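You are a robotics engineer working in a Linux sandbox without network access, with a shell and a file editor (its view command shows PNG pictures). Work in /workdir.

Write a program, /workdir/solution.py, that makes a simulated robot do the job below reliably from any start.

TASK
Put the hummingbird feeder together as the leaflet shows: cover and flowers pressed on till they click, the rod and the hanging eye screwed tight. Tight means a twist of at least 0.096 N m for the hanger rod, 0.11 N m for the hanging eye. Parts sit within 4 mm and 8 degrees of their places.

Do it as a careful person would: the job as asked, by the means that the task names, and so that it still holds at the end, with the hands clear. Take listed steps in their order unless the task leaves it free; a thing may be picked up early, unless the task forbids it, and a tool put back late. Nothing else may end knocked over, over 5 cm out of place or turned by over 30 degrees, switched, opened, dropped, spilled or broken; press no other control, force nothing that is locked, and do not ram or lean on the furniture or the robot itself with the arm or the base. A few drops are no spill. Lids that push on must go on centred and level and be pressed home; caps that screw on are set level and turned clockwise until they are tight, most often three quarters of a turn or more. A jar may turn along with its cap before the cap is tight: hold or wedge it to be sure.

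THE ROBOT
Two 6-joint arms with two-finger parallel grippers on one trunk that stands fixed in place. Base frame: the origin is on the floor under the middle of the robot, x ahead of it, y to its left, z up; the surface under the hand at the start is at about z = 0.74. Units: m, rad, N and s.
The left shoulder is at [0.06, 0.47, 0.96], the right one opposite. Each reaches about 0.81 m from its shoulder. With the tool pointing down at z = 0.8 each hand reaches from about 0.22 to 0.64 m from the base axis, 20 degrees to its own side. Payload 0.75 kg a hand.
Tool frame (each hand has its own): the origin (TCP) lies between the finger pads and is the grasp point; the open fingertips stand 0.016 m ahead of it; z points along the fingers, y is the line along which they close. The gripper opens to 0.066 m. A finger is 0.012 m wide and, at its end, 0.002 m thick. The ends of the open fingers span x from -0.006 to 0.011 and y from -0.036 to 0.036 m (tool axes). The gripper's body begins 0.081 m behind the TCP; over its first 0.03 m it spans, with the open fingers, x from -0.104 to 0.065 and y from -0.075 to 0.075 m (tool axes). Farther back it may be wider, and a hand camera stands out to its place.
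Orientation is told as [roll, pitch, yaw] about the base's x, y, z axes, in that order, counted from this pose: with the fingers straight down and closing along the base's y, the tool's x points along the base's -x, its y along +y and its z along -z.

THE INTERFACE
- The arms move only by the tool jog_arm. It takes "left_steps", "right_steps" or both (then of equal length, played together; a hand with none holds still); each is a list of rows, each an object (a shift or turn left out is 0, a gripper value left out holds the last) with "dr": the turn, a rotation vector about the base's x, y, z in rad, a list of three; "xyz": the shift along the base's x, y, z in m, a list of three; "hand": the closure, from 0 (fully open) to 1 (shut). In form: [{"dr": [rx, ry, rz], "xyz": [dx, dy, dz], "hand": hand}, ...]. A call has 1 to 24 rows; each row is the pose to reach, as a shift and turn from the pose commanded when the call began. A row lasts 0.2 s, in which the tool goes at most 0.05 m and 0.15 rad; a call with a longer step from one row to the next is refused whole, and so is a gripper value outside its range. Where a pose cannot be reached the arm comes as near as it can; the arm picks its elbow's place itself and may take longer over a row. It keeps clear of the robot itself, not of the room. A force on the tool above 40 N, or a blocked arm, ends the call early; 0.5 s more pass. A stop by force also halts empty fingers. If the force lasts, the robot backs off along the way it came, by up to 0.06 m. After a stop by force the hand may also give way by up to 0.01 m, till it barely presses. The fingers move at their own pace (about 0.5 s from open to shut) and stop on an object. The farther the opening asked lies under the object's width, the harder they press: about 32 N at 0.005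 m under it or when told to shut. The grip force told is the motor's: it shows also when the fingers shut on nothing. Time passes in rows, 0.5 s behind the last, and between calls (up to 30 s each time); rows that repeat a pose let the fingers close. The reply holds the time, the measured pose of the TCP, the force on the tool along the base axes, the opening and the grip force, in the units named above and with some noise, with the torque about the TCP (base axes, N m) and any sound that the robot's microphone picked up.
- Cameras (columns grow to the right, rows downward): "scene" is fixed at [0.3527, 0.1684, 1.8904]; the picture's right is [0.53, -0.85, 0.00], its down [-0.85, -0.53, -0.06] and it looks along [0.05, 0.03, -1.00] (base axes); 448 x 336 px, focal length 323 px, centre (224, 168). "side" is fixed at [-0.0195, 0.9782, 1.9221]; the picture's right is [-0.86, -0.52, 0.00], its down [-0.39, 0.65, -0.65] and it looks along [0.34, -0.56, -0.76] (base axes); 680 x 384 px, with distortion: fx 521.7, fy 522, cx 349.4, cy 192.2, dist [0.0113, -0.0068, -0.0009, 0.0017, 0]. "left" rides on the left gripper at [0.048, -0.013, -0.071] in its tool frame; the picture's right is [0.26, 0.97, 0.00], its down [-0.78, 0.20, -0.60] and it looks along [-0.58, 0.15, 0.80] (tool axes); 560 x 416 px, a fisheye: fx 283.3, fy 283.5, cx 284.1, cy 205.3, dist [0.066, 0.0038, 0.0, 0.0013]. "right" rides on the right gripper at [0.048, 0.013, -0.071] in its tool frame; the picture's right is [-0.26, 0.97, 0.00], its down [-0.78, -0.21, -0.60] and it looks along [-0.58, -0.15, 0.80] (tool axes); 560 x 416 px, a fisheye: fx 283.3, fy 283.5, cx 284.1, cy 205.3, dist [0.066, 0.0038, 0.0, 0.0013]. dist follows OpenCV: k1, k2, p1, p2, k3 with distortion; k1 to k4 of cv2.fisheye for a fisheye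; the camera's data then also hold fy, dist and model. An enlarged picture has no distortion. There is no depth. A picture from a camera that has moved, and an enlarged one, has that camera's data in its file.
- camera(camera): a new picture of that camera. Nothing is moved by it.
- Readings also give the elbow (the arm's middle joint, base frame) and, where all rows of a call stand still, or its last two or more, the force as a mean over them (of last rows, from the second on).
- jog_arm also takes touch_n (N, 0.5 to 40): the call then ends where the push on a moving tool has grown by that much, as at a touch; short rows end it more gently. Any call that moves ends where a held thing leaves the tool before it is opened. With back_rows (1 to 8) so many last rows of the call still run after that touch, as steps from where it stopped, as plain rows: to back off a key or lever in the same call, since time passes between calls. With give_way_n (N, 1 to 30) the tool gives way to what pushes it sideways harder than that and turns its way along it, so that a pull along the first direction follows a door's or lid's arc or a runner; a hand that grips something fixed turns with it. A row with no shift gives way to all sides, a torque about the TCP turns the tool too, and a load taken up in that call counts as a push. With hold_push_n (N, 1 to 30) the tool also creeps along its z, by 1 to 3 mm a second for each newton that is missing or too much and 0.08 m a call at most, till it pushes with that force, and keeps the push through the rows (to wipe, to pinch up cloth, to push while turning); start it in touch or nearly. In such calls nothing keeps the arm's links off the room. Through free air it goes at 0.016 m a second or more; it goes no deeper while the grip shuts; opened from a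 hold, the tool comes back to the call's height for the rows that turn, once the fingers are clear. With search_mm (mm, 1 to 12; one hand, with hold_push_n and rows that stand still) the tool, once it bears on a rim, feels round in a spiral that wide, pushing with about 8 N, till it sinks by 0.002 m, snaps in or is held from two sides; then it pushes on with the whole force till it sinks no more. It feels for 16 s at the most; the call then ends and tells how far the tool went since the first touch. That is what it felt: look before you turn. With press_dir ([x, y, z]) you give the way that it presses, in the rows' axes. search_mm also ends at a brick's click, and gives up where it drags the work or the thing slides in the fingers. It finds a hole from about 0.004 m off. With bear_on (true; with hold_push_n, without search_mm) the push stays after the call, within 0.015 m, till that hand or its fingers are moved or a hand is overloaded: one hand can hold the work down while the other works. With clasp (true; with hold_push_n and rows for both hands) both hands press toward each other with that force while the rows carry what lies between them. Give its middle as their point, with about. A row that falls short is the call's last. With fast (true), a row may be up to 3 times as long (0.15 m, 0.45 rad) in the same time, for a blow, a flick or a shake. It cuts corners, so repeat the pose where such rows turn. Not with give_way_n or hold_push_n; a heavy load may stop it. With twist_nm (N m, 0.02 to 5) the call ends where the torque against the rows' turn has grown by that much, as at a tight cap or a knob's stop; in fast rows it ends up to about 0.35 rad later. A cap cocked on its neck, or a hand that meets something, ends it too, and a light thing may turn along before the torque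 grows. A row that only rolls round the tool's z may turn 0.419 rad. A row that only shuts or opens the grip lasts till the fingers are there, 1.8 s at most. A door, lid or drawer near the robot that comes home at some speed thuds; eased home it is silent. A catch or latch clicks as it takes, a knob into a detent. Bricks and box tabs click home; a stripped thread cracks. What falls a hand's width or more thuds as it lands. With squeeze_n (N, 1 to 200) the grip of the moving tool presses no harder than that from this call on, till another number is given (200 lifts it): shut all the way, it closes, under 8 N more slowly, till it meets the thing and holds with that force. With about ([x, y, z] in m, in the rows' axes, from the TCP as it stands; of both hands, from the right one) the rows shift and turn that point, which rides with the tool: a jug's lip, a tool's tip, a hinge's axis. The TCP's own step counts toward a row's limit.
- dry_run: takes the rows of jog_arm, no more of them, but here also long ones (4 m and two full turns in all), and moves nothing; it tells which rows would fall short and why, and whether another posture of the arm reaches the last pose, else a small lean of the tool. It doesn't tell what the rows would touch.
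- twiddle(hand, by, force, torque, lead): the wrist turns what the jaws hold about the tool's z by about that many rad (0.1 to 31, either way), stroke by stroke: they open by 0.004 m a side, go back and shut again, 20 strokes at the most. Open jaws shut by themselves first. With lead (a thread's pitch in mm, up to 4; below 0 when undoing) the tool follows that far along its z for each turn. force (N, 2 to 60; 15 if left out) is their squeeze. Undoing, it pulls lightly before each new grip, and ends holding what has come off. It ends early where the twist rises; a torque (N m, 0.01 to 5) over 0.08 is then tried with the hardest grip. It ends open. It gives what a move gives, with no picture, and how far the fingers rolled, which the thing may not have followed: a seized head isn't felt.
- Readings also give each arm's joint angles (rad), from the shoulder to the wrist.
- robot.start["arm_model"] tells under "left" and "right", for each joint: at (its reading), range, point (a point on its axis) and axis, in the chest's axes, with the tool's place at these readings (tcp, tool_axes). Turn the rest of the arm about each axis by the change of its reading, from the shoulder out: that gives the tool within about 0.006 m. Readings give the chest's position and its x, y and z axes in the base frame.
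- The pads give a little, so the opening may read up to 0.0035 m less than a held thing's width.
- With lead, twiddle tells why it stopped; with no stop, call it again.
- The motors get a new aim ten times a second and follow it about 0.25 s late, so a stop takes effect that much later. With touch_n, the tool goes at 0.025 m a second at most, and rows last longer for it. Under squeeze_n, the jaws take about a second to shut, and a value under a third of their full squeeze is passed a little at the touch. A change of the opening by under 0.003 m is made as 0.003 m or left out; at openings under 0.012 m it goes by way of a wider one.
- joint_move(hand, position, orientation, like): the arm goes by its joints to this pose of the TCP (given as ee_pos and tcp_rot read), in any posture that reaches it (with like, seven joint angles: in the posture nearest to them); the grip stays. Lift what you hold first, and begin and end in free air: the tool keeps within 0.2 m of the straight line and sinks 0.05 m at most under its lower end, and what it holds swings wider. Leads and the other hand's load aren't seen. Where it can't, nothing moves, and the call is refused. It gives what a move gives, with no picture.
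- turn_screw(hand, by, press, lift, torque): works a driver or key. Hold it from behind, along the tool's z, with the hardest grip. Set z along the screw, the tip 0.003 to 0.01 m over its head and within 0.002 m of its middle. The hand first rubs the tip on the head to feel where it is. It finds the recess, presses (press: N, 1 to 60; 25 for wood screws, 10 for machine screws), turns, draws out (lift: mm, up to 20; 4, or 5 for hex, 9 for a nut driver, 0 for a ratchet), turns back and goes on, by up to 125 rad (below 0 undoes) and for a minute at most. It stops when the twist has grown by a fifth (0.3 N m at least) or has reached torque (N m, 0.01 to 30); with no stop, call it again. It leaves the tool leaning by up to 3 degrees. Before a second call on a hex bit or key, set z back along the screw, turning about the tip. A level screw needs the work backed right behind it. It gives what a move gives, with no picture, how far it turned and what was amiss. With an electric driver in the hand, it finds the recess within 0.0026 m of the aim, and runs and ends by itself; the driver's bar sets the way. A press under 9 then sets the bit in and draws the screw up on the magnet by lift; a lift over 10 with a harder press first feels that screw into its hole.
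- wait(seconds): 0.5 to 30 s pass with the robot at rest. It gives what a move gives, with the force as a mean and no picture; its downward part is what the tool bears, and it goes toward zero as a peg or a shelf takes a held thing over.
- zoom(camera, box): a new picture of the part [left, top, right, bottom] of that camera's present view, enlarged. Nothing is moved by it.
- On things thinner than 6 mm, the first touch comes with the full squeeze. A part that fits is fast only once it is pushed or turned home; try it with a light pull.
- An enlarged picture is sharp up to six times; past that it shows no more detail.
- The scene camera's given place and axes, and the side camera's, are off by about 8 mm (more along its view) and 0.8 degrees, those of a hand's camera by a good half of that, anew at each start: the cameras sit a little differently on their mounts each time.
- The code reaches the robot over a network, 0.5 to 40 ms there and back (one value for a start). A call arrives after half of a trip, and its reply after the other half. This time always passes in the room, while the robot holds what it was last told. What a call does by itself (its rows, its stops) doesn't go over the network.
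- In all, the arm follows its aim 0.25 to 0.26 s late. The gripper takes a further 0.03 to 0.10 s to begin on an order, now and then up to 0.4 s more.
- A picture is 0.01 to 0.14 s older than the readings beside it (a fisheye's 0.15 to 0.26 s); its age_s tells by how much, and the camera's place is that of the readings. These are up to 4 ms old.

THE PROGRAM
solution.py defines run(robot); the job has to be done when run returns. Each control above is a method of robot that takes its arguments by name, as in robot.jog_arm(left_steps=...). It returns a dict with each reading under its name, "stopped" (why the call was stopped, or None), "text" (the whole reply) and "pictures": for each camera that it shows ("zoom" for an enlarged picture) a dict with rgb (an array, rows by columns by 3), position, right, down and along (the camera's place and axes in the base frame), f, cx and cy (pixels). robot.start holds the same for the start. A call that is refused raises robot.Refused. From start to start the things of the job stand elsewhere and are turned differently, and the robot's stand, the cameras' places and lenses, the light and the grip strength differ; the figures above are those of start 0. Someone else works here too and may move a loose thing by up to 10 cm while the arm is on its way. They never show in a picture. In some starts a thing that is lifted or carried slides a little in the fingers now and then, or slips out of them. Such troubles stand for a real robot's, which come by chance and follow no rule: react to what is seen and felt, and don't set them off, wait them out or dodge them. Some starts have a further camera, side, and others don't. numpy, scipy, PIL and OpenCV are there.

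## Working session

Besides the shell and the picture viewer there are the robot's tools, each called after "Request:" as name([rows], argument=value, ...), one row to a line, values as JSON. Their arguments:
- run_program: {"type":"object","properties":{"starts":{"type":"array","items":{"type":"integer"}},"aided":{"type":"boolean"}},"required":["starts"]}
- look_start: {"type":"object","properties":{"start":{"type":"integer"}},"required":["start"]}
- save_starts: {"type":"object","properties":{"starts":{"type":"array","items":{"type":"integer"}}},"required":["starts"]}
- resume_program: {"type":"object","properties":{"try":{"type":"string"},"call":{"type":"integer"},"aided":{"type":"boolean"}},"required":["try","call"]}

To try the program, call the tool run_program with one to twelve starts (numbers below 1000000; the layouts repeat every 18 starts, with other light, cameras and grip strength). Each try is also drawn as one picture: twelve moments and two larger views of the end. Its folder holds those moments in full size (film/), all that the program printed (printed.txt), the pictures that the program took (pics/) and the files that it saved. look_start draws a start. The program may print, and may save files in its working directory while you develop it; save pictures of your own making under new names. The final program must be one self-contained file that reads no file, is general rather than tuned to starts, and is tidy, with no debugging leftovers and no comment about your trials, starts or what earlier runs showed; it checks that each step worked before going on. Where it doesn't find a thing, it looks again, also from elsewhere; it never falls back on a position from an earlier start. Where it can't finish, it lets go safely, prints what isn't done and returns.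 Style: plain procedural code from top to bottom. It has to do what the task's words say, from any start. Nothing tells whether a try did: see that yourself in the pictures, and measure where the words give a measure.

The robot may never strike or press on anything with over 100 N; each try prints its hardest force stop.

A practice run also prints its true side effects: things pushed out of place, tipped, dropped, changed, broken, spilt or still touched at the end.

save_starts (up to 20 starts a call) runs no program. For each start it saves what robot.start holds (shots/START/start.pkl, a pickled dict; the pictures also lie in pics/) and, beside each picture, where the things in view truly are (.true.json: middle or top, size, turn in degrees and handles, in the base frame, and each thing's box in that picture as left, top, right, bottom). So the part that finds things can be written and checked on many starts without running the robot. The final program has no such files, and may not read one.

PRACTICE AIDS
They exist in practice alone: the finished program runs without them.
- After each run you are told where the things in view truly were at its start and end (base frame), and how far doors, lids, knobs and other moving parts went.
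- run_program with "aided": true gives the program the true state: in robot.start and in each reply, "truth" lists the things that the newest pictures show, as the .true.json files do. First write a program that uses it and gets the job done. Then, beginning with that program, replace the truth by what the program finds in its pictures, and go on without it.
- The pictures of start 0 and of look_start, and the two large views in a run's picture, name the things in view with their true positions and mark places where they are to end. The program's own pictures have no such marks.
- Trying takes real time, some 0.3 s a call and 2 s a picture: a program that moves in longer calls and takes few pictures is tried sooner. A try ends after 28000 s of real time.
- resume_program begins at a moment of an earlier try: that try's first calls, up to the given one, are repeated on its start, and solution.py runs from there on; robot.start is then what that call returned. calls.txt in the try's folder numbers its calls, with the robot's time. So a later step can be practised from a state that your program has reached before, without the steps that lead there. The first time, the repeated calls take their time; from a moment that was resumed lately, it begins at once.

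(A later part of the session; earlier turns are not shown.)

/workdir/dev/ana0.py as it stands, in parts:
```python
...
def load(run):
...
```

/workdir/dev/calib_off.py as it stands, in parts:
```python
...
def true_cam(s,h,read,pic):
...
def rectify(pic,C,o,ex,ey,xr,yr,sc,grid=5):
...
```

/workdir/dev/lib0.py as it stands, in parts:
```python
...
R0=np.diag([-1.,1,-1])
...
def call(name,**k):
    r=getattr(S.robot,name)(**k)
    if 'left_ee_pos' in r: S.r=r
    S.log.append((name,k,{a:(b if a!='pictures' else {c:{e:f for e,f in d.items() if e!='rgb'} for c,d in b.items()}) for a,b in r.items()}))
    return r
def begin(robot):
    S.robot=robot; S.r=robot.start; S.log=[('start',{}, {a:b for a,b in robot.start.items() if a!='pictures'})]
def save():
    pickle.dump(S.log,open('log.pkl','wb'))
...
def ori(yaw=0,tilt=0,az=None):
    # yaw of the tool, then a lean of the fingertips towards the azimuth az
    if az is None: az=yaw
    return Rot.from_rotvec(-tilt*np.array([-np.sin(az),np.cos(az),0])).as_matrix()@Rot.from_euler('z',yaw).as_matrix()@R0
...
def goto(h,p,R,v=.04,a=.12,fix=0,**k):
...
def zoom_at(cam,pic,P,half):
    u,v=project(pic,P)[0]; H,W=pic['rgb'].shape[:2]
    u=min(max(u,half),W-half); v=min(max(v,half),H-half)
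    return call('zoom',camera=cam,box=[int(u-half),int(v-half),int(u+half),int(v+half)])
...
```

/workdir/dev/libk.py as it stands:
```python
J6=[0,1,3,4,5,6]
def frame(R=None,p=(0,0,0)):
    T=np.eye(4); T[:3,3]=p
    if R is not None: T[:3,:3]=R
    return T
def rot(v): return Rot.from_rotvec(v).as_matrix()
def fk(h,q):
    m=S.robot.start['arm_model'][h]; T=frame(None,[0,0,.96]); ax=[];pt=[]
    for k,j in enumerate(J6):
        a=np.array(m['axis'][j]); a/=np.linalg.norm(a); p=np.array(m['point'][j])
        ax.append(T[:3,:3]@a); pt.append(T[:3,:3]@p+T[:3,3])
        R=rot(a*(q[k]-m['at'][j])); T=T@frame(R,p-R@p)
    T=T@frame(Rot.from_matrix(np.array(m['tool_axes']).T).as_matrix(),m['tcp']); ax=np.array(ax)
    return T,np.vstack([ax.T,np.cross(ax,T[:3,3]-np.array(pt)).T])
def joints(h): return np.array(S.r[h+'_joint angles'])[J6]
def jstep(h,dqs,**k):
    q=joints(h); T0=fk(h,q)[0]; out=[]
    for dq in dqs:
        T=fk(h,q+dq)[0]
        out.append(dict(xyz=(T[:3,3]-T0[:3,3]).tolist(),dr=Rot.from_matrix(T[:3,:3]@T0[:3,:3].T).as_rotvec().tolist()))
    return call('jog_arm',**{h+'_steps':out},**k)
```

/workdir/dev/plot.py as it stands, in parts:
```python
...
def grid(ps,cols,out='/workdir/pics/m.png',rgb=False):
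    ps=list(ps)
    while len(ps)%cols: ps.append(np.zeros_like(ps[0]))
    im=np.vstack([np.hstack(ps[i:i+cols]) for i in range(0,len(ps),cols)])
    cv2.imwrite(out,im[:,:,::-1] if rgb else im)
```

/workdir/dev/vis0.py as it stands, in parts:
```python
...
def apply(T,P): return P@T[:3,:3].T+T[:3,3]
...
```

View /workdir/pics/m.png

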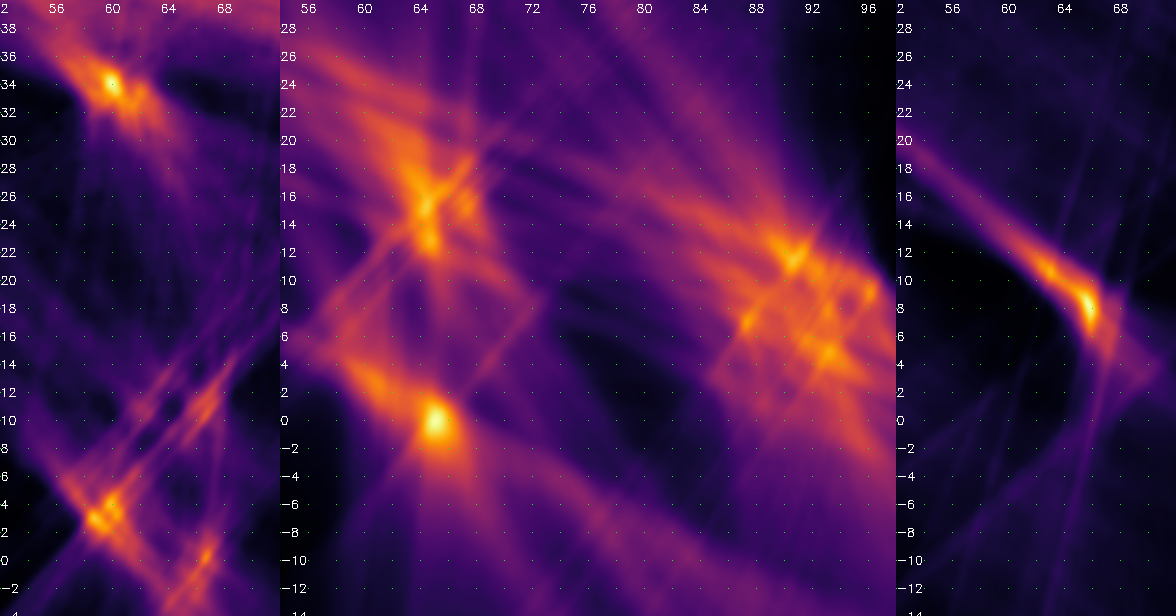

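```bash
cd /workdir
cd dev; cat > e8.py <<'E'
def run(robot):
    begin(robot)
    goto('left',[.36,.3,.95],ori(0))
    goto('right',[.36,-.2,.95],ori(0))
    for yaw in (0,1.57):
        P=np.array([.40,.06,.90])
        goto('left',P,ori(-yaw),fix=1)
        for off,a in ((.22,1.57),):
            R=ori(a,.8); 
            goto('right',P+[0,0,.05]-np.array([0,off,0.0]),R,fix=1)
            pic=call('camera',camera='right')['pictures']['right']
            zoom_at('right',pic,P+[0,0,.06],130)
        goto('right',[.36,-.25,.95],ori(1.0,.3))
    save()
E
cd ..; cat dev/lib0.py dev/libk.py dev/e8.py > solution.py
```

```text
(no output)
```

Request:
run_program(starts=[0])

```text
start 0: the program ran to its end; ended at 23 s after 16 calls; force stops 0; side effects: none; picture: runs/012_start0/film.png
truly, at the start (base frame, m): nectar bowl middle [0.559, 0.286, 0.757], turned -135.0 degrees; perch ring middle [0.45, 0.585, 0.751], turned -90.0 degrees; ant moat middle [0.693, -0.178, 0.752], turned 27.0 degrees; feeder cover middle [0.565, 0.023, 0.757], turned -94.0 degrees; feeding flower middle [0.364, 0.07, 0.754], turned -90.0 degrees; feeding flower middle [0.364, 0.008, 0.754], turned -90.0 degrees; feeding flower middle [0.364, -0.054, 0.754], turned -90.0 degrees; feeding flower middle [0.447, 0.099, 0.754], turned -168.0 degrees; feeding flower middle [0.55, 0.13, 0.75], turned 11.0 degrees; hanger rod middle [0.618, 0.606, 0.753], turned -180.0 degrees; hanging eye middle [0.422, -0.117, 0.765], turned -90.0 degrees; cream parts tray middle [0.482, -0.025, 0.747], turned -90.0 degrees
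truly, at the end (base frame, m): nectar bowl middle [0.559, 0.286, 0.757], turned -135.0 degrees; perch ring middle [0.45, 0.585, 0.751], turned -90.0 degrees; ant moat middle [0.693, -0.178, 0.752], turned 27.0 degrees; feeder cover middle [0.565, 0.023, 0.757], turned -94.0 degrees; feeding flower middle [0.364, 0.07, 0.754], turned -90.0 degrees; feeding flower middle [0.364, 0.008, 0.754], turned -90.0 degrees; feeding flower middle [0.364, -0.054, 0.754], turned -90.0 degrees; feeding flower middle [0.447, 0.099, 0.754], turned -168.0 degrees; feeding flower middle [0.55, 0.13, 0.75], turned 11.0 degrees; hanger rod middle [0.618, 0.606, 0.753], turned -180.0 degrees; hanging eye middle [0.422, -0.117, 0.765], turned -90.0 degrees; cream parts tray middle [0.482, -0.025, 0.747], turned -90.0 degrees
```

```bash
cd /workdir/dev; cat > ana12.py <<'E'
from calib_off import *
from plot import grid
log,pics=load(sys.argv[1]); out=[]
for p in pics:
    if p['kind']!='zoom': continue
    C=true_cam(0,'right',p['read'],p); r=p['read']
    T=frame(Rot.from_euler('xyz',r['left_tcp_rot']).as_matrix()@R0,r['left_ee_pos'])
    T=true_cam(0,'left',r,dict(right=T[:3,0],down=T[:3,1],along=T[:3,2],position=T[:3,3]))
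    ex=T[:3,0] if not out else T[:3,1]
    print(apply(np.linalg.inv(T),C[:3,3]))
    out.append(rectify(p,C,T[:3,3],ex,-T[:3,2],(-120,120),(-30,180),3,10))
grid(out,2,rgb=True)
E
python3 ana12.py $(ls -d ../runs/*|tail -1)
```

```text
[ 0.0326 -0.2959 -0.0604]
[-0.2976 -0.0241 -0.0585]
```

View /workdir/pics/m.png

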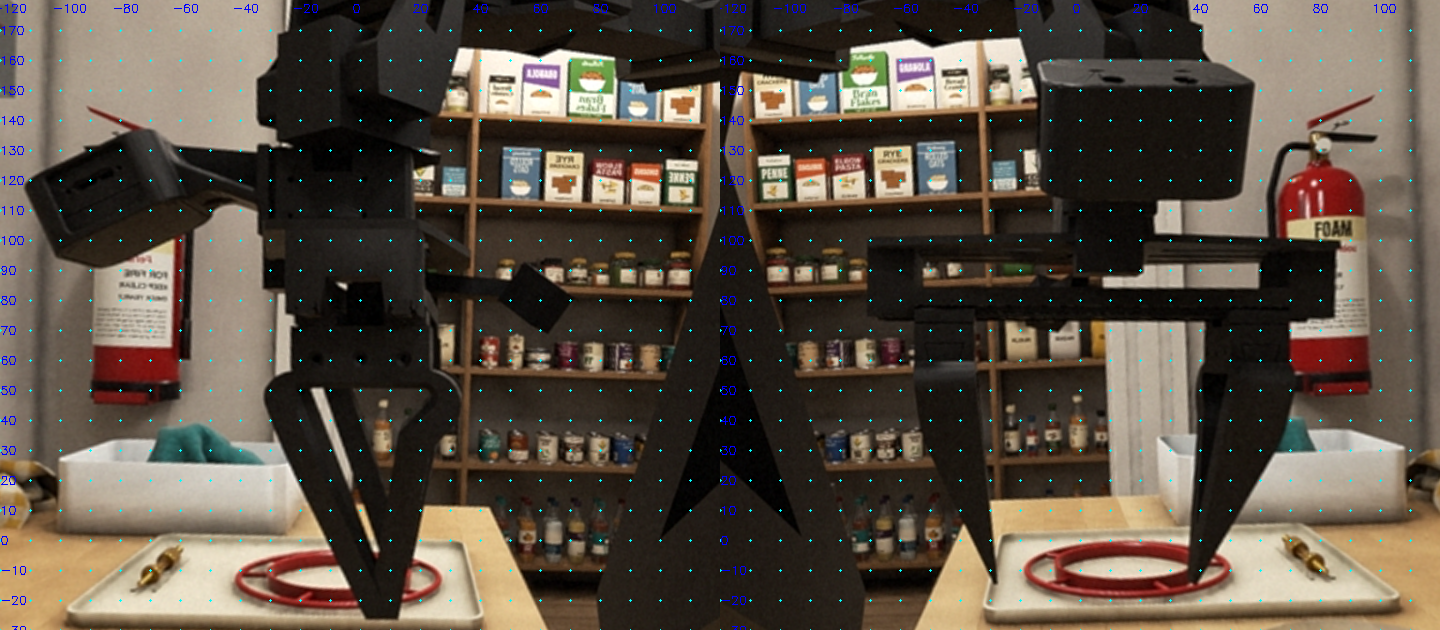

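```bash
cd /workdir; ls; ls dev; wc -l dev/*.py; cat dev/lib0.py dev/libk.py
```

```text
dev
look1.py
mont.py
pics
runs
shots
solution.py
start0
ana0.py
ana1.py
ana10.py
ana11.py
ana12.py
ana2.py
ana3.py
ana4.py
ana5.py
ana6.py
ana7.py
ana8.py
ana9.py
calib_off.py
e1.py
e2.py
e3.py
e4.py
e5.py
e6.py
e7.py
e8.py
geo.json
kin.py
lib0.py
libk.py
plot.py
poses0.pkl
poses18.pkl
poses3.pkl
vis0.py
   28 dev/ana0.py
   26 dev/ana1.py
   10 dev/ana10.py
   24 dev/ana11.py
   12 dev/ana12.py
   18 dev/ana2.py
   69 dev/ana3.py
    9 dev/ana4.py
   10 dev/ana5.py
   23 dev/ana6.py
   26 dev/ana7.py
   11 dev/ana8.py
    6 dev/ana9.py
   22 dev/calib_off.py
   29 dev/e1.py
   17 dev/e2.py
   23 dev/e3.py
   11 dev/e4.py
   19 dev/e5.py
   29 dev/e6.py
   35 dev/e7.py
   14 dev/e8.py
   46 dev/kin.py
   56 dev/lib0.py
   21 dev/libk.py
   21 dev/plot.py
  151 dev/vis0.py
  766 total
import numpy as np, pickle, time, cv2
from scipy.spatial.transform import Rotation as Rot
R0=np.diag([-1.,1,-1])
SH={'left':np.array([.06,.47,.96]),'right':np.array([.06,-.47,.96])}
class G: pass
S=G(); S.log=[]
def call(name,**k):
    r=getattr(S.robot,name)(**k)
    if 'left_ee_pos' in r: S.r=r
    S.log.append((name,k,{a:(b if a!='pictures' else {c:{e:f for e,f in d.items() if e!='rgb'} for c,d in b.items()}) for a,b in r.items()}))
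    return r
def begin(robot):
    S.robot=robot; S.r=robot.start; S.log=[('start',{}, {a:b for a,b in robot.start.items() if a!='pictures'})]
def save():
    pickle.dump(S.log,open('log.pkl','wb'))
def pose(h):
    return np.array(S.r[h+'_ee_pos']), Rot.from_euler('xyz',S.r[h+'_tcp_rot']).as_matrix()@R0
def ori(yaw=0,tilt=0,az=None):
    # yaw of the tool, then a lean of the fingertips towards the azimuth az
    if az is None: az=yaw
    return Rot.from_rotvec(-tilt*np.array([-np.sin(az),np.cos(az),0])).as_matrix()@Rot.from_euler('z',yaw).as_matrix()@R0
def rows(d,w,v=.04,a=.12,hold=0,hand=None):
    n=int(max(1,np.ceil(np.linalg.norm(d)/v),np.ceil(np.linalg.norm(w)/a)))
    out=[dict(xyz=list(map(float,d*min(i,n)/n)),dr=list(map(float,w*min(i,n)/n))) for i in range(1,n+1+hold)]
    if hand is not None:
        for o in out: o['hand']=hand
    return out
def goto(h,p,R,v=.04,a=.12,fix=0,**k):
    for it in range(1+fix):
        while True:
            p0,Ra=pose(h); d=np.array(p)-p0; w=Rot.from_matrix(R@Ra.T).as_rotvec()
            n=max(np.linalg.norm(d)/v,np.linalg.norm(w)/a)
            f=min(1,22/max(n,1e-9))
            r=call('jog_arm',**{h+'_steps':rows(d*f,w*f,v,a,hold=1)},**k)
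            if r['stopped']: print('STOP',r['stopped']); return r
            if f==1: break
    return r
def grip(h,c,**k):
    return call('jog_arm',**{h+'_steps':[dict(hand=c)]},**k)
def truth(name):
    return [t for t in S.robot.start['truth'] if name in t['name']]
def az(h,p): return np.arctan2(p[1]-SH[h][1],p[0]-SH[h][0])
def project(pic,P):
    P=np.atleast_2d(P); M=np.array([pic['right'],pic['down'],pic['along']]); X=(P-pic['position'])@M.T
    if pic.get('model')=='fisheye':
        r=np.hypot(X[:,0],X[:,1]); th=np.arctan2(r,X[:,2]); k=pic['dist']; t2=th*th
        d=th*(1+t2*(k[0]+t2*(k[1]+t2*(k[2]+t2*k[3]))))/np.maximum(r,1e-12)
        return np.c_[pic['cx']+pic['f']*X[:,0]*d,pic['cy']+pic['fy']*X[:,1]*d]
    return np.c_[pic['cx']+pic['f']*X[:,0]/X[:,2],pic['cy']+pic.get('fy',pic['f'])*X[:,1]/X[:,2]]
def zoom_at(cam,pic,P,half):
    u,v=project(pic,P)[0]; H,W=pic['rgb'].shape[:2]
    u=min(max(u,half),W-half); v=min(max(v,half),H-half)
    return call('zoom',camera=cam,box=[int(u-half),int(v-half),int(u+half),int(v+half)])
def ik_ok(h,p,R,margin=.015):
    w=np.array(p)-R[:,2]*0.2-SH[h]
    return .2<np.linalg.norm(w)<.606-margin
J6=[0,1,3,4,5,6]
def frame(R=None,p=(0,0,0)):
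    T=np.eye(4); T[:3,3]=p
    if R is not None: T[:3,:3]=R
    return T
def rot(v): return Rot.from_rotvec(v).as_matrix()
def fk(h,q):
    m=S.robot.start['arm_model'][h]; T=frame(None,[0,0,.96]); ax=[];pt=[]
    for k,j in enumerate(J6):
        a=np.array(m['axis'][j]); a/=np.linalg.norm(a); p=np.array(m['point'][j])
        ax.append(T[:3,:3]@a); pt.append(T[:3,:3]@p+T[:3,3])
        R=rot(a*(q[k]-m['at'][j])); T=T@frame(R,p-R@p)
    T=T@frame(Rot.from_matrix(np.array(m['tool_axes']).T).as_matrix(),m['tcp']); ax=np.array(ax)
    return T,np.vstack([ax.T,np.cross(ax,T[:3,3]-np.array(pt)).T])
def joints(h): return np.array(S.r[h+'_joint angles'])[J6]
def jstep(h,dqs,**k):
    q=joints(h); T0=fk(h,q)[0]; out=[]
    for dq in dqs:
        T=fk(h,q+dq)[0]
        out.append(dict(xyz=(T[:3,3]-T0[:3,3]).tolist(),dr=Rot.from_matrix(T[:3,:3]@T0[:3,:3].T).as_rotvec().tolist()))
    return call('jog_arm',**{h+'_steps':out},**k)
```

```bash
cd /workdir; cat dev/vis0.py; cat dev/ana0.py; cat dev/ana3.py; cat dev/calib_off.py
```

```text
import numpy as np, cv2
from scipy.spatial.transform import Rotation as Rot
def frame(R=None,p=(0,0,0)):
    T=np.eye(4); T[:3,3]=p
    if R is not None: T[:3,:3]=R
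    return T
def rot(v): return Rot.from_rotvec(v).as_matrix()
def unit(v): return v/np.maximum(np.linalg.norm(v,axis=-1,keepdims=True),1e-12)
def apply(T,P): return P@T[:3,:3].T+T[:3,3]
def camT(pic):
    M=np.array([pic['right'],pic['down'],pic['along']]).T
    return frame(Rot.from_matrix(M).as_matrix(),pic['position'])
def to_px(pic,X):
    if pic.get('model')=='fisheye':
        r=np.hypot(X[:,0],X[:,1]); th=np.arctan2(r,X[:,2]); k=pic['dist']; t2=th*th
        d=th*(1+t2*(k[0]+t2*(k[1]+t2*(k[2]+t2*k[3]))))/np.maximum(r,1e-12)
    else: d=1/np.maximum(X[:,2],1e-6)
    return np.c_[pic['cx']+pic['f']*X[:,0]*d,pic['cy']+pic.get('fy',pic['f'])*X[:,1]*d]-OFF
OFF=0.5
def to_ray(pic,uv):
    uv=np.atleast_2d(uv)+OFF
    a=np.c_[(uv[:,0]-pic['cx'])/pic['f'],(uv[:,1]-pic['cy'])/pic.get('fy',pic['f'])]
    if pic.get('model')!='fisheye': return unit(np.c_[a,np.ones(len(a))])
    r=np.linalg.norm(a,axis=1); th=r.copy(); k=pic['dist']
    for _ in range(10):
        t2=th*th; th=r/(1+t2*(k[0]+t2*(k[1]+t2*(k[2]+t2*k[3]))))
    return np.c_[a*(np.sin(th)/np.maximum(r,1e-12))[:,None],np.cos(th)]
def outline(prof,C,step):
    """prof runs with the solid on its left in (r,z). returns phi, index (float along prof), normal"""
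    d=np.diff(prof,axis=0); L=np.linalg.norm(d,axis=1); n=np.c_[d[:,1],-d[:,0]]/L[:,None]
    rho=np.hypot(C[0],C[1]); az=np.arctan2(C[1],C[0]); out=[]
    for i in range(1,len(prof)-1):
        if d[i-1,0]*d[i,1]-d[i-1,1]*d[i,0]<=0: continue
        r,z=prof[i]; m=int(np.clip(2*np.pi*r/step,12,240)); ph=np.arange(m)*2*np.pi/m
        v=np.c_[rho*np.cos(ph-az)-r,np.full(m,C[2]-z)]
        s1=v@n[i-1]; s2=v@n[i]; ok=s1*s2<0
        N=np.abs(s2[ok,None])*n[i-1]+np.abs(s1[ok,None])*n[i]
        out.append(np.c_[ph[ok],np.full(ok.sum(),i),unit(N)])
    for i in range(len(d)):
        if n[i,0]<1e-3: continue
        c=(prof[i,0]-n[i,1]*(C[2]-prof[i,1])/n[i,0])/max(rho,1e-9)
        if abs(c)>=1: continue
        m=int(L[i]/step+.5)
        for s in (1,-1):
            out.append(np.c_[np.full(m,az+s*np.arccos(c)),i+(np.arange(m)+.5)/max(m,1),np.tile(n[i],(m,1))])
    return np.vstack(out) if out else np.zeros((0,4))
def lathe_pts(prof,o):
    k=np.arange(len(prof)); r=np.interp(o[:,1],k,prof[:,0]); z=np.interp(o[:,1],k,prof[:,1]); c,s=np.cos(o[:,0]),np.sin(o[:,0])
    return np.c_[r*c,r*s,z],np.c_[o[:,2]*c,o[:,2]*s,o[:,3]]
def member(rgb,kind):
    im=rgb.astype(np.float32)+6; r,g,b=im[...,0],im[...,1],im[...,2]
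    ramp=lambda x,a,c:np.clip((x-a)/(c-a),0,1)
    if kind=='red': return ramp(g/r,.58,.42)*ramp(r,30,50)*ramp(b/g,.45,.6)
    if kind=='yellow': return ramp(b/g,.52,.40)*ramp(g/r,.6,.68)*ramp(r,50,80)
    if kind=='brass': return ramp(b/g,.62,.48)*ramp(g/r,.4,.5)*ramp(r,35,55)
def edges(pic,kind,X,N,reach):
    """X,N in the camera frame; returns found pixel, ok"""
    uv=to_px(pic,X); dv=unit(to_px(pic,X+1e-5*N)-uv)
    s=np.arange(-reach-3,reach+3.1,.5,dtype=np.float32)
    mx=(uv[:,0,None]+dv[:,0,None]*s).astype(np.float32); my=(uv[:,1,None]+dv[:,1,None]*s).astype(np.float32)
    if 'f32' not in pic: pic['f32']=cv2.GaussianBlur(pic['rgb'].astype(np.float32),(0,0),.6)
    if kind not in pic: pic[kind]=member(pic['f32'],kind)
    m=cv2.remap(pic[kind],mx,my,cv2.INTER_LINEAR); c=cv2.remap(pic['f32'],mx,my,cv2.INTER_LINEAR)
    K=len(s)-12
    win=lambda a,i,j:sum(a[:,n:n+K] for n in range(i,j))/(j-i)
    f=np.log(c+12)@np.float32({'red':(1,-1,0),'yellow':(0,1,-1),'brass':(.5,.5,-1)}[kind])
    out=win(m,9,13); step=win(f,2,6)-win(f,7,11)
    if reach>3: sc=win(m,1,6)-win(m,7,12); good=sc>.5; sc=sc-.25*np.abs(s[6:-6])/reach
    else:
        peak=np.ones_like(step,bool); peak[:,1:]&=step[:,1:]>=step[:,:-1]; peak[:,:-1]&=step[:,:-1]>=step[:,1:]; peak[:,[0,-1]]=False
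        good=peak&(step>.12)&(out<.3); sc=good*(1+np.minimum(step,.4)-.1*np.abs(s[6:-6]))
    k=sc.argmax(1); i=np.arange(len(k))
    w=c[i[:,None],k[:,None]+np.arange(13)]
    cin=w[:,1:3].mean(1); cout=w[:,10:12].mean(1); dc=cin-cout
    dc=dc-.6*dc.mean(1,keepdims=True)
    al=((w[:,2:11]-cout[:,None])*dc[:,None]).sum(2)/np.maximum(((cin-cout)*dc).sum(1),1)[:,None]
    t=s[k+6]+.5*(np.clip(al,0,1).sum(1)-4.5)
    q=uv+dv*t[:,None]; H,W=pic['rgb'].shape[:2]
    ok=good[i,k]&(cout.max(1)>50)&(q[:,0]>4)&(q[:,1]>4)&(q[:,0]<W-5)&(q[:,1]<H-5)&(X[:,2]>.01)
    return q,ok
def match(pic,part,kind,T,reach,px=3):
    """T: part in camera frame"""
    step=px*np.linalg.norm(T[:3,3])/pic['f']; res=[]
    for j,(A,prof) in enumerate(part):
        B=T@A; o=outline(prof,np.linalg.inv(B)[:3,3],step)
        P,N=lathe_pts(prof,o)
        res.append(np.c_[apply(B,P),N@B[:3,:3].T,np.full(len(o),j),o])
    a=np.vstack(res); q,ok=edges(pic,kind,a[:,:3],a[:,3:6],reach)
    return a,q,ok
def fit(pic,part,kind,T,reaches=(20,12,8,5,3,3,2,2),prior=(.3,.05),free=None):
    x=np.zeros(6); T0=T
    for reach in reaches:
        a,q,ok=match(pic,part,kind,T,reach)
        if ok.sum()<8: return None,0,9
        X,N=a[ok,:3],a[ok,3:6]; D=np.linalg.norm(X,axis=1)
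        e=(N*to_ray(pic,q[ok])).sum(1)*pic['f']
        J=np.c_[np.cross(X-T[:3,3],N),N]*(pic['f']/D)[:,None]
        P=np.diag(1/np.repeat(prior,3)**2); dx=np.zeros(6)
        for _ in range(5):
            r=e-J@dx; w=1/(1+(r/(reach/6))**2) if _ else np.ones(len(r))
            w=w/(reach/2)**2
            dx=np.linalg.solve(J.T@(J*w[:,None])+P,J.T@(w*e)-P@x)
        x+=dx; T=frame(rot(dx[:3])@T[:3,:3],T[:3,3]+dx[3:])
    r=e-J@dx
    return T,(np.abs(r)<1).sum()/len(ok),np.median(np.abs(r))
def draw(pic,items,scale=1):
    im=cv2.resize(pic['rgb'],None,fx=scale,fy=scale,interpolation=cv2.INTER_CUBIC)
    for part,kind,T in items:
        a,q,ok=match(pic,part,kind,T,3)
        for u,k in zip(to_px(pic,a[:,:3]),ok):
            if np.abs(u).max()<5000: cv2.circle(im,tuple(np.round(((u+.5)*scale-.5)*8).astype(int).tolist()),6,(0,255,0) if k else (0,80,255),-1,cv2.LINE_AA,3)
    return im
mm=lambda a:np.array(a,float)/1000
def cover(g):
    P=[(frame(),mm([(0,g['z0']),(g['R'],g['z0']),(g['R'],g['h']-g['ch']),(g['R']-g['cr'],g['h']),(0,g['h'])]))]
    for k in range(5):
        a=k*2*np.pi/5
        P.append((frame(None,mm([g['Rh']*np.cos(a),g['Rh']*np.sin(a),0])),mm([(12,g['h']),(g['rh'],g['h']),(g['rh'],g['h']-g['t']),(12,g['h']-g['t'])])))
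    P.append((frame(),mm([(g['hub'],g['h']),(g['hub'],g['H']-1),(g['hub']-1,g['H']),(0,g['H'])])))
    return P
def flower(g):
    P=[(frame(),mm([(0,0),(g['rs']-.5,0),(g['rs'],1),(g['rs'],g['hs'])])),(frame(),mm([(0,g['hs']),(g['rb'],g['hs']),(g['rb'],g['hb']),(0,g['hb'])]))]
    for k in range(5):
        a=k*2*np.pi/5
        P.append((frame(None,mm([g['Rp']*np.cos(a),g['Rp']*np.sin(a),0])),mm([(0,g['H']-g['t']),(g['rp'],g['H']-g['t']),(g['rp'],g['H']),(0,g['H'])])))
    return P
def moat(g):
    return [(frame(),mm([(0,0),(g['R']-g['c0'],0),(g['R'],g['c0']),(g['R'],g['H']-g['c']),(g['R']-g['c'],g['H']),(0,g['H'])]))]
GC=dict(z0=0,R=66,h=11,ch=2.5,cr=2.5,Rh=43,rh=8,t=3,hub=14,H=27)
GF=dict(rs=7.7,hs=8,rb=10.5,hb=17,Rp=7,rp=7,t=1.5,H=21)
GM=dict(R=25,H=24,c=1,c0=.5)

def fitcam(pic,items,C,reaches=(20,12,8,5,3,3,2,2),prior=(.1,.02)):
    """items: part, kind, world pose; C camera pose"""
    x=np.zeros(6)
    for reach in reaches:
        Ci=np.linalg.inv(C); Js=[];es=[];tot=0
        for part,kind,W in items:
            a,q,ok=match(pic,part,kind,Ci@W,reach); tot+=len(ok)
            X,N=a[ok,:3],a[ok,3:6]; D=np.linalg.norm(X,axis=1)
            es.append((N*to_ray(pic,q[ok])).sum(1)*pic['f']); Js.append(np.c_[np.cross(X-[0,0,.09],N),N]*(pic['f']/D)[:,None])
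        e=np.concatenate(es); J=np.vstack(Js)
        if len(e)<20: return C,0,9
        P=np.diag(1/np.repeat(prior,3)**2); dx=np.zeros(6)
        for _ in range(5):
            r=e-J@dx; w=1/(1+(r/(reach/5))**2) if _ else np.ones(len(r))
            w=w/(reach)**2
            dx=np.linalg.solve(J.T@(J*w[:,None])+P,J.T@(w*e)-P@x)
        x+=dx; R=rot(dx[:3]); C=C@np.linalg.inv(frame(R,dx[3:]+[0,0,.09]-R@[0,0,.09]))
    r=e-J@dx
    return C,(np.abs(r)<.7).sum(),np.median(np.abs(r))
import numpy as np, cv2, json, pickle, glob, sys
from scipy.spatial.transform import Rotation as Rot
from scipy.optimize import least_squares
sys.path.insert(0,'/workdir/dev')
from lib0 import project,R0
np.set_printoptions(precision=4,suppress=True,linewidth=170)
def load(run):
    log=pickle.load(open(run+'/log.pkl','rb'))
    files=sorted(f for f in glob.glob(run+'/pics/*.png') if not f.split('/')[-1].startswith('000'))
    out=[];last=log[0][2];k=0
    for name,a,r in log[1:]:
        if 'left_ee_pos' in r: last=r
        for c,p in r.get('pictures',{}).items():
            p=dict(p); p['file']=files[k]; assert c in files[k],(c,files[k]); k+=1
            p['rgb']=cv2.imread(p['file'])[:,:,::-1].copy(); p['cam']=a.get('camera'); p['kind']=c; p['read']=last; p['truth']=r.get('truth')
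            out.append(p)
    return log,out
def truths(s):
    th={}
    for f in glob.glob(f'/workdir/shots/{s%18}/pics/*.true.json'):
        for t in json.load(open(f))['things']:
            th[(t['name'],tuple(t['centre']))]=t
    return list(th.values())
def moved(p,x):
    q=dict(p); R=Rot.from_rotvec(x[:3]).as_matrix()
    for k in ('right','down','along'): q[k]=R@p[k]
    q['position']=p['position']+x[3:]
    return q
from ana0 import *
from vis0 import *
import scipy.sparse as sp
run=sys.argv[1]; s=int(run.split('start')[1])
log,pics=load(run); T=truths(s)
try: G=json.load(open('geo.json'))
except: G=dict(cover=GC,flower=GF,moat=GM)
MK=dict(cover=(cover,'red'),flower=(flower,'yellow'),moat=(moat,'red'))
objs=[]
for t in T:
    n=t['name'].split()[-1]
    if n in MK: objs.append([n,frame(rot([0,0,np.radians(t['yaw']+float(sys.argv[2]))]),[*t['centre'][:2],t['foot_top_z'][0]])])
items=lambda:[(MK[n][0](G[n]),MK[n][1],W) for n,W in objs]
def coarse(p):
    C=camT(p); best=None
    mem={k:cv2.GaussianBlur(member(p['rgb'],k),(0,0),3) for k in ('red','yellow')}
    pts={'red':[],'yellow':[]}
    for n,W in objs:
        if n=='flower': pts['yellow'].append(apply(W,np.array([[0,0,.016]])))
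        if n=='cover': a=np.arange(10)*.628; pts['red'].append(apply(W,np.c_[.06*np.cos(a),.06*np.sin(a),0*a+.01]))
    uv={k:to_px(p,apply(np.linalg.inv(C),np.vstack(v))) for k,v in pts.items()}
    g=np.mgrid[-30:31:2,-30:31:2].reshape(2,-1).T; sc=0
    for k,u in uv.items():
        q=(u[None]+g[:,None]).astype(np.float32); sc=sc+cv2.remap(mem[k],q[...,0],q[...,1],cv2.INTER_LINEAR).sum(1)*(1 if k=='yellow' else .4)
    d=g[(sc-.002*np.abs(g).sum(1)).argmax()]
    return C@frame(rot([d[1]/p['f'],-d[0]/p['f'],0]))
for p in pics:
    p['C'],p['n'],p['m']=fitcam(p,items(),coarse(p),(14,10,8,6,5,4,3,3,2))

free=[(n,k) for n in G for k in G[n] if (n,k) not in (('cover','z0'),('flower','rs'),('flower','hs'),('flower','hb'),('cover','hub'),('cover','H'),('moat','c0'))] if len(sys.argv)>3 else []
for it in range(6):
    use=[p for p in pics if p['n']>100 and p['m']<.4]
    npar=6*len(use)+4*len(objs)+len(free); H=np.zeros((npar,npar)); b=np.zeros(npar); allr=[]
    for i,p in enumerate(use):
        Ci=np.linalg.inv(p['C'])
        for j,(n,W) in enumerate(objs):
            part=MK[n][0](G[n]); a,q,ok=match(p,part,MK[n][1],Ci@W,2); a=a[ok]
            if len(a)<3: continue
            X=apply(p['C'],a[:,:3]); N=a[:,3:6]@p['C'][:3,:3].T; k=p['f']/np.linalg.norm(a[:,:3],axis=1)
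            e=(a[:,3:6]*to_ray(p,q[ok])).sum(1)*p['f']; allr.append(e)
            cols=list(range(6*i,6*i+6))+list(range(6*len(use)+4*j,6*len(use)+4*j+4))
            J=[-np.cross(X-p['C'][:3,3],N),-N,N,np.cross(X-W[:3,3],N)[:,2:]]
            for m,(n2,key) in enumerate(free):
                if n2!=n: continue
                g=dict(G[n]); g[key]+=.01; p2=MK[n][0](g); X2=np.zeros_like(X)
                for u,(A,prof) in enumerate(p2):
                    sel=a[:,6]==u; X2[sel]=apply(W@A,lathe_pts(prof,a[sel,7:])[0])
                J.append((((X2-X)*N).sum(1)/1e-5)[:,None]); cols.append(6*len(use)+4*len(objs)+m)
            J=np.hstack(J)*k[:,None]; w=1/(1+(e/.4)**2)
            H[np.ix_(cols,cols)]+=J.T@(J*w[:,None]); b[cols]+=J.T@(w*e)
    D=np.r_[np.full(6*len(use),1.),np.tile([1e5,1e5,1e12,10],len(objs)),np.full(len(free),1e6)]
    if it==0: P0=[W[:3,3].copy() for n,W in objs]
    for j,(n,W) in enumerate(objs):
        c=6*len(use)+4*j; H[c,c]+=1e7; H[c+1,c+1]+=1e7; b[c:c+2]-=1e7*(W[:2,3]-P0[j][:2])
    dx=np.linalg.solve(H+np.diag(D),b)
    for i,p in enumerate(use):
        p['C']=frame(rot(dx[6*i:6*i+3])@p['C'][:3,:3],p['C'][:3,3]+dx[6*i+3:6*i+6])
    for j,o in enumerate(objs):
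        d=dx[6*len(use)+4*j:][:4]; o[1]=frame(rot([0,0,d[3]])@o[1][:3,:3],o[1][:3,3]+d[:3])
    for m,(n,key) in enumerate(free): G[n][key]+=1000*dx[6*len(use)+4*len(objs)+m]
    print(it,len(use),np.median(np.abs(np.concatenate(allr))))
    if it%2==1:
        for p in pics: p['C'],p['n'],p['m']=fitcam(p,items(),p['C'] if p['m']<.4 else coarse(p),(14,10,8,6,5,4,3,3,2) if p['m']>=.4 else (3,2))
print({n:{k:float(round(v,2)) for k,v in g.items()} for n,g in G.items()})
for (n,W),p0 in zip(objs,P0): print(n,(W[:3,3]-p0)*1000,np.degrees(np.arctan2(W[1,0],W[0,0])))
if free: json.dump(G,open('geo.json','w'))
pickle.dump([dict(C=p['C'],C0=camT(p),n=p['n'],m=p['m'],cam=p['cam'],read=p['read']) for p in pics],open(f'poses{s}.pkl','wb'))
out=[draw(p,[(a,k,np.linalg.inv(p['C'])@W) for a,k,W in items()]) for p in pics[3::18]]
cv2.imwrite('../pics/m.png',np.vstack([np.hstack(out[:2]),np.hstack(out[2:])])[:,:,::-1])
from kin import *
_X={}
def true_cam(s,h,read,pic):
    if (s,h) not in _X:
        w=np.r_[[1/.002]*3,[1/.0004]*3]; D=data(s,h); kinds=['joint','cam','base']
        A=np.vstack([cols(d,kinds)*w[:,None] for d in D]); y=np.concatenate([d['y']*w for d in D])
        sig=np.r_[[.04]*6,[.008]*3,[.005]*3,[.02,.02,.005],[.01]*3]
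        _X[s,h]=np.linalg.solve(A.T@A+np.diag(1/sig**2),A.T@y),pickle.load(open(f'../runs/005_start{s}/log.pkl','rb'))[0][2]['arm_model'][h]
    x,model=_X[s,h]; ax,pt,Ts,tool=chain(model,read[h+'_joint angles']); tcp=np.array(read[h+'_ee_pos'])
    y=cols(dict(ax=ax,pt=pt,Ts=Ts,tool=tool,tcp=tcp),['joint','cam','base'])@x; R=rot(y[:3])
    return frame(R,tcp+y[3:]-R@tcp)@camT(pic)
def rectify(pic,C,o,ex,ey,xr,yr,sc,grid=5):
    X,Y=np.meshgrid(np.arange(xr[0],xr[1],1/sc),np.arange(yr[1],yr[0],-1/sc))
    P=o+(X.ravel()[:,None]*ex+Y.ravel()[:,None]*ey)/1000
    uv=to_px(pic,apply(np.linalg.inv(C),P)).astype(np.float32)
    im=cv2.remap(pic['rgb'],uv[:,0].reshape(X.shape),uv[:,1].reshape(X.shape),cv2.INTER_CUBIC)
    for x in range(int(np.ceil(xr[0]/grid))*grid,xr[1],grid):
        for y in range(int(np.ceil(yr[0]/grid))*grid,yr[1],grid):
            u=(int((x-xr[0])*sc),int((yr[1]-y)*sc)); cv2.circle(im,u,1,(0,255,255),-1)
        if x%(2*grid)==0: cv2.putText(im,str(x),(int((x-xr[0])*sc)-8,12),0,.4,(0,0,255))
    for y in range(int(np.ceil(yr[0]/grid))*grid,yr[1],grid): cv2.putText(im,str(y),(0,int((yr[1]-y)*sc)+4),0,.4,(0,0,255))
    return im
```

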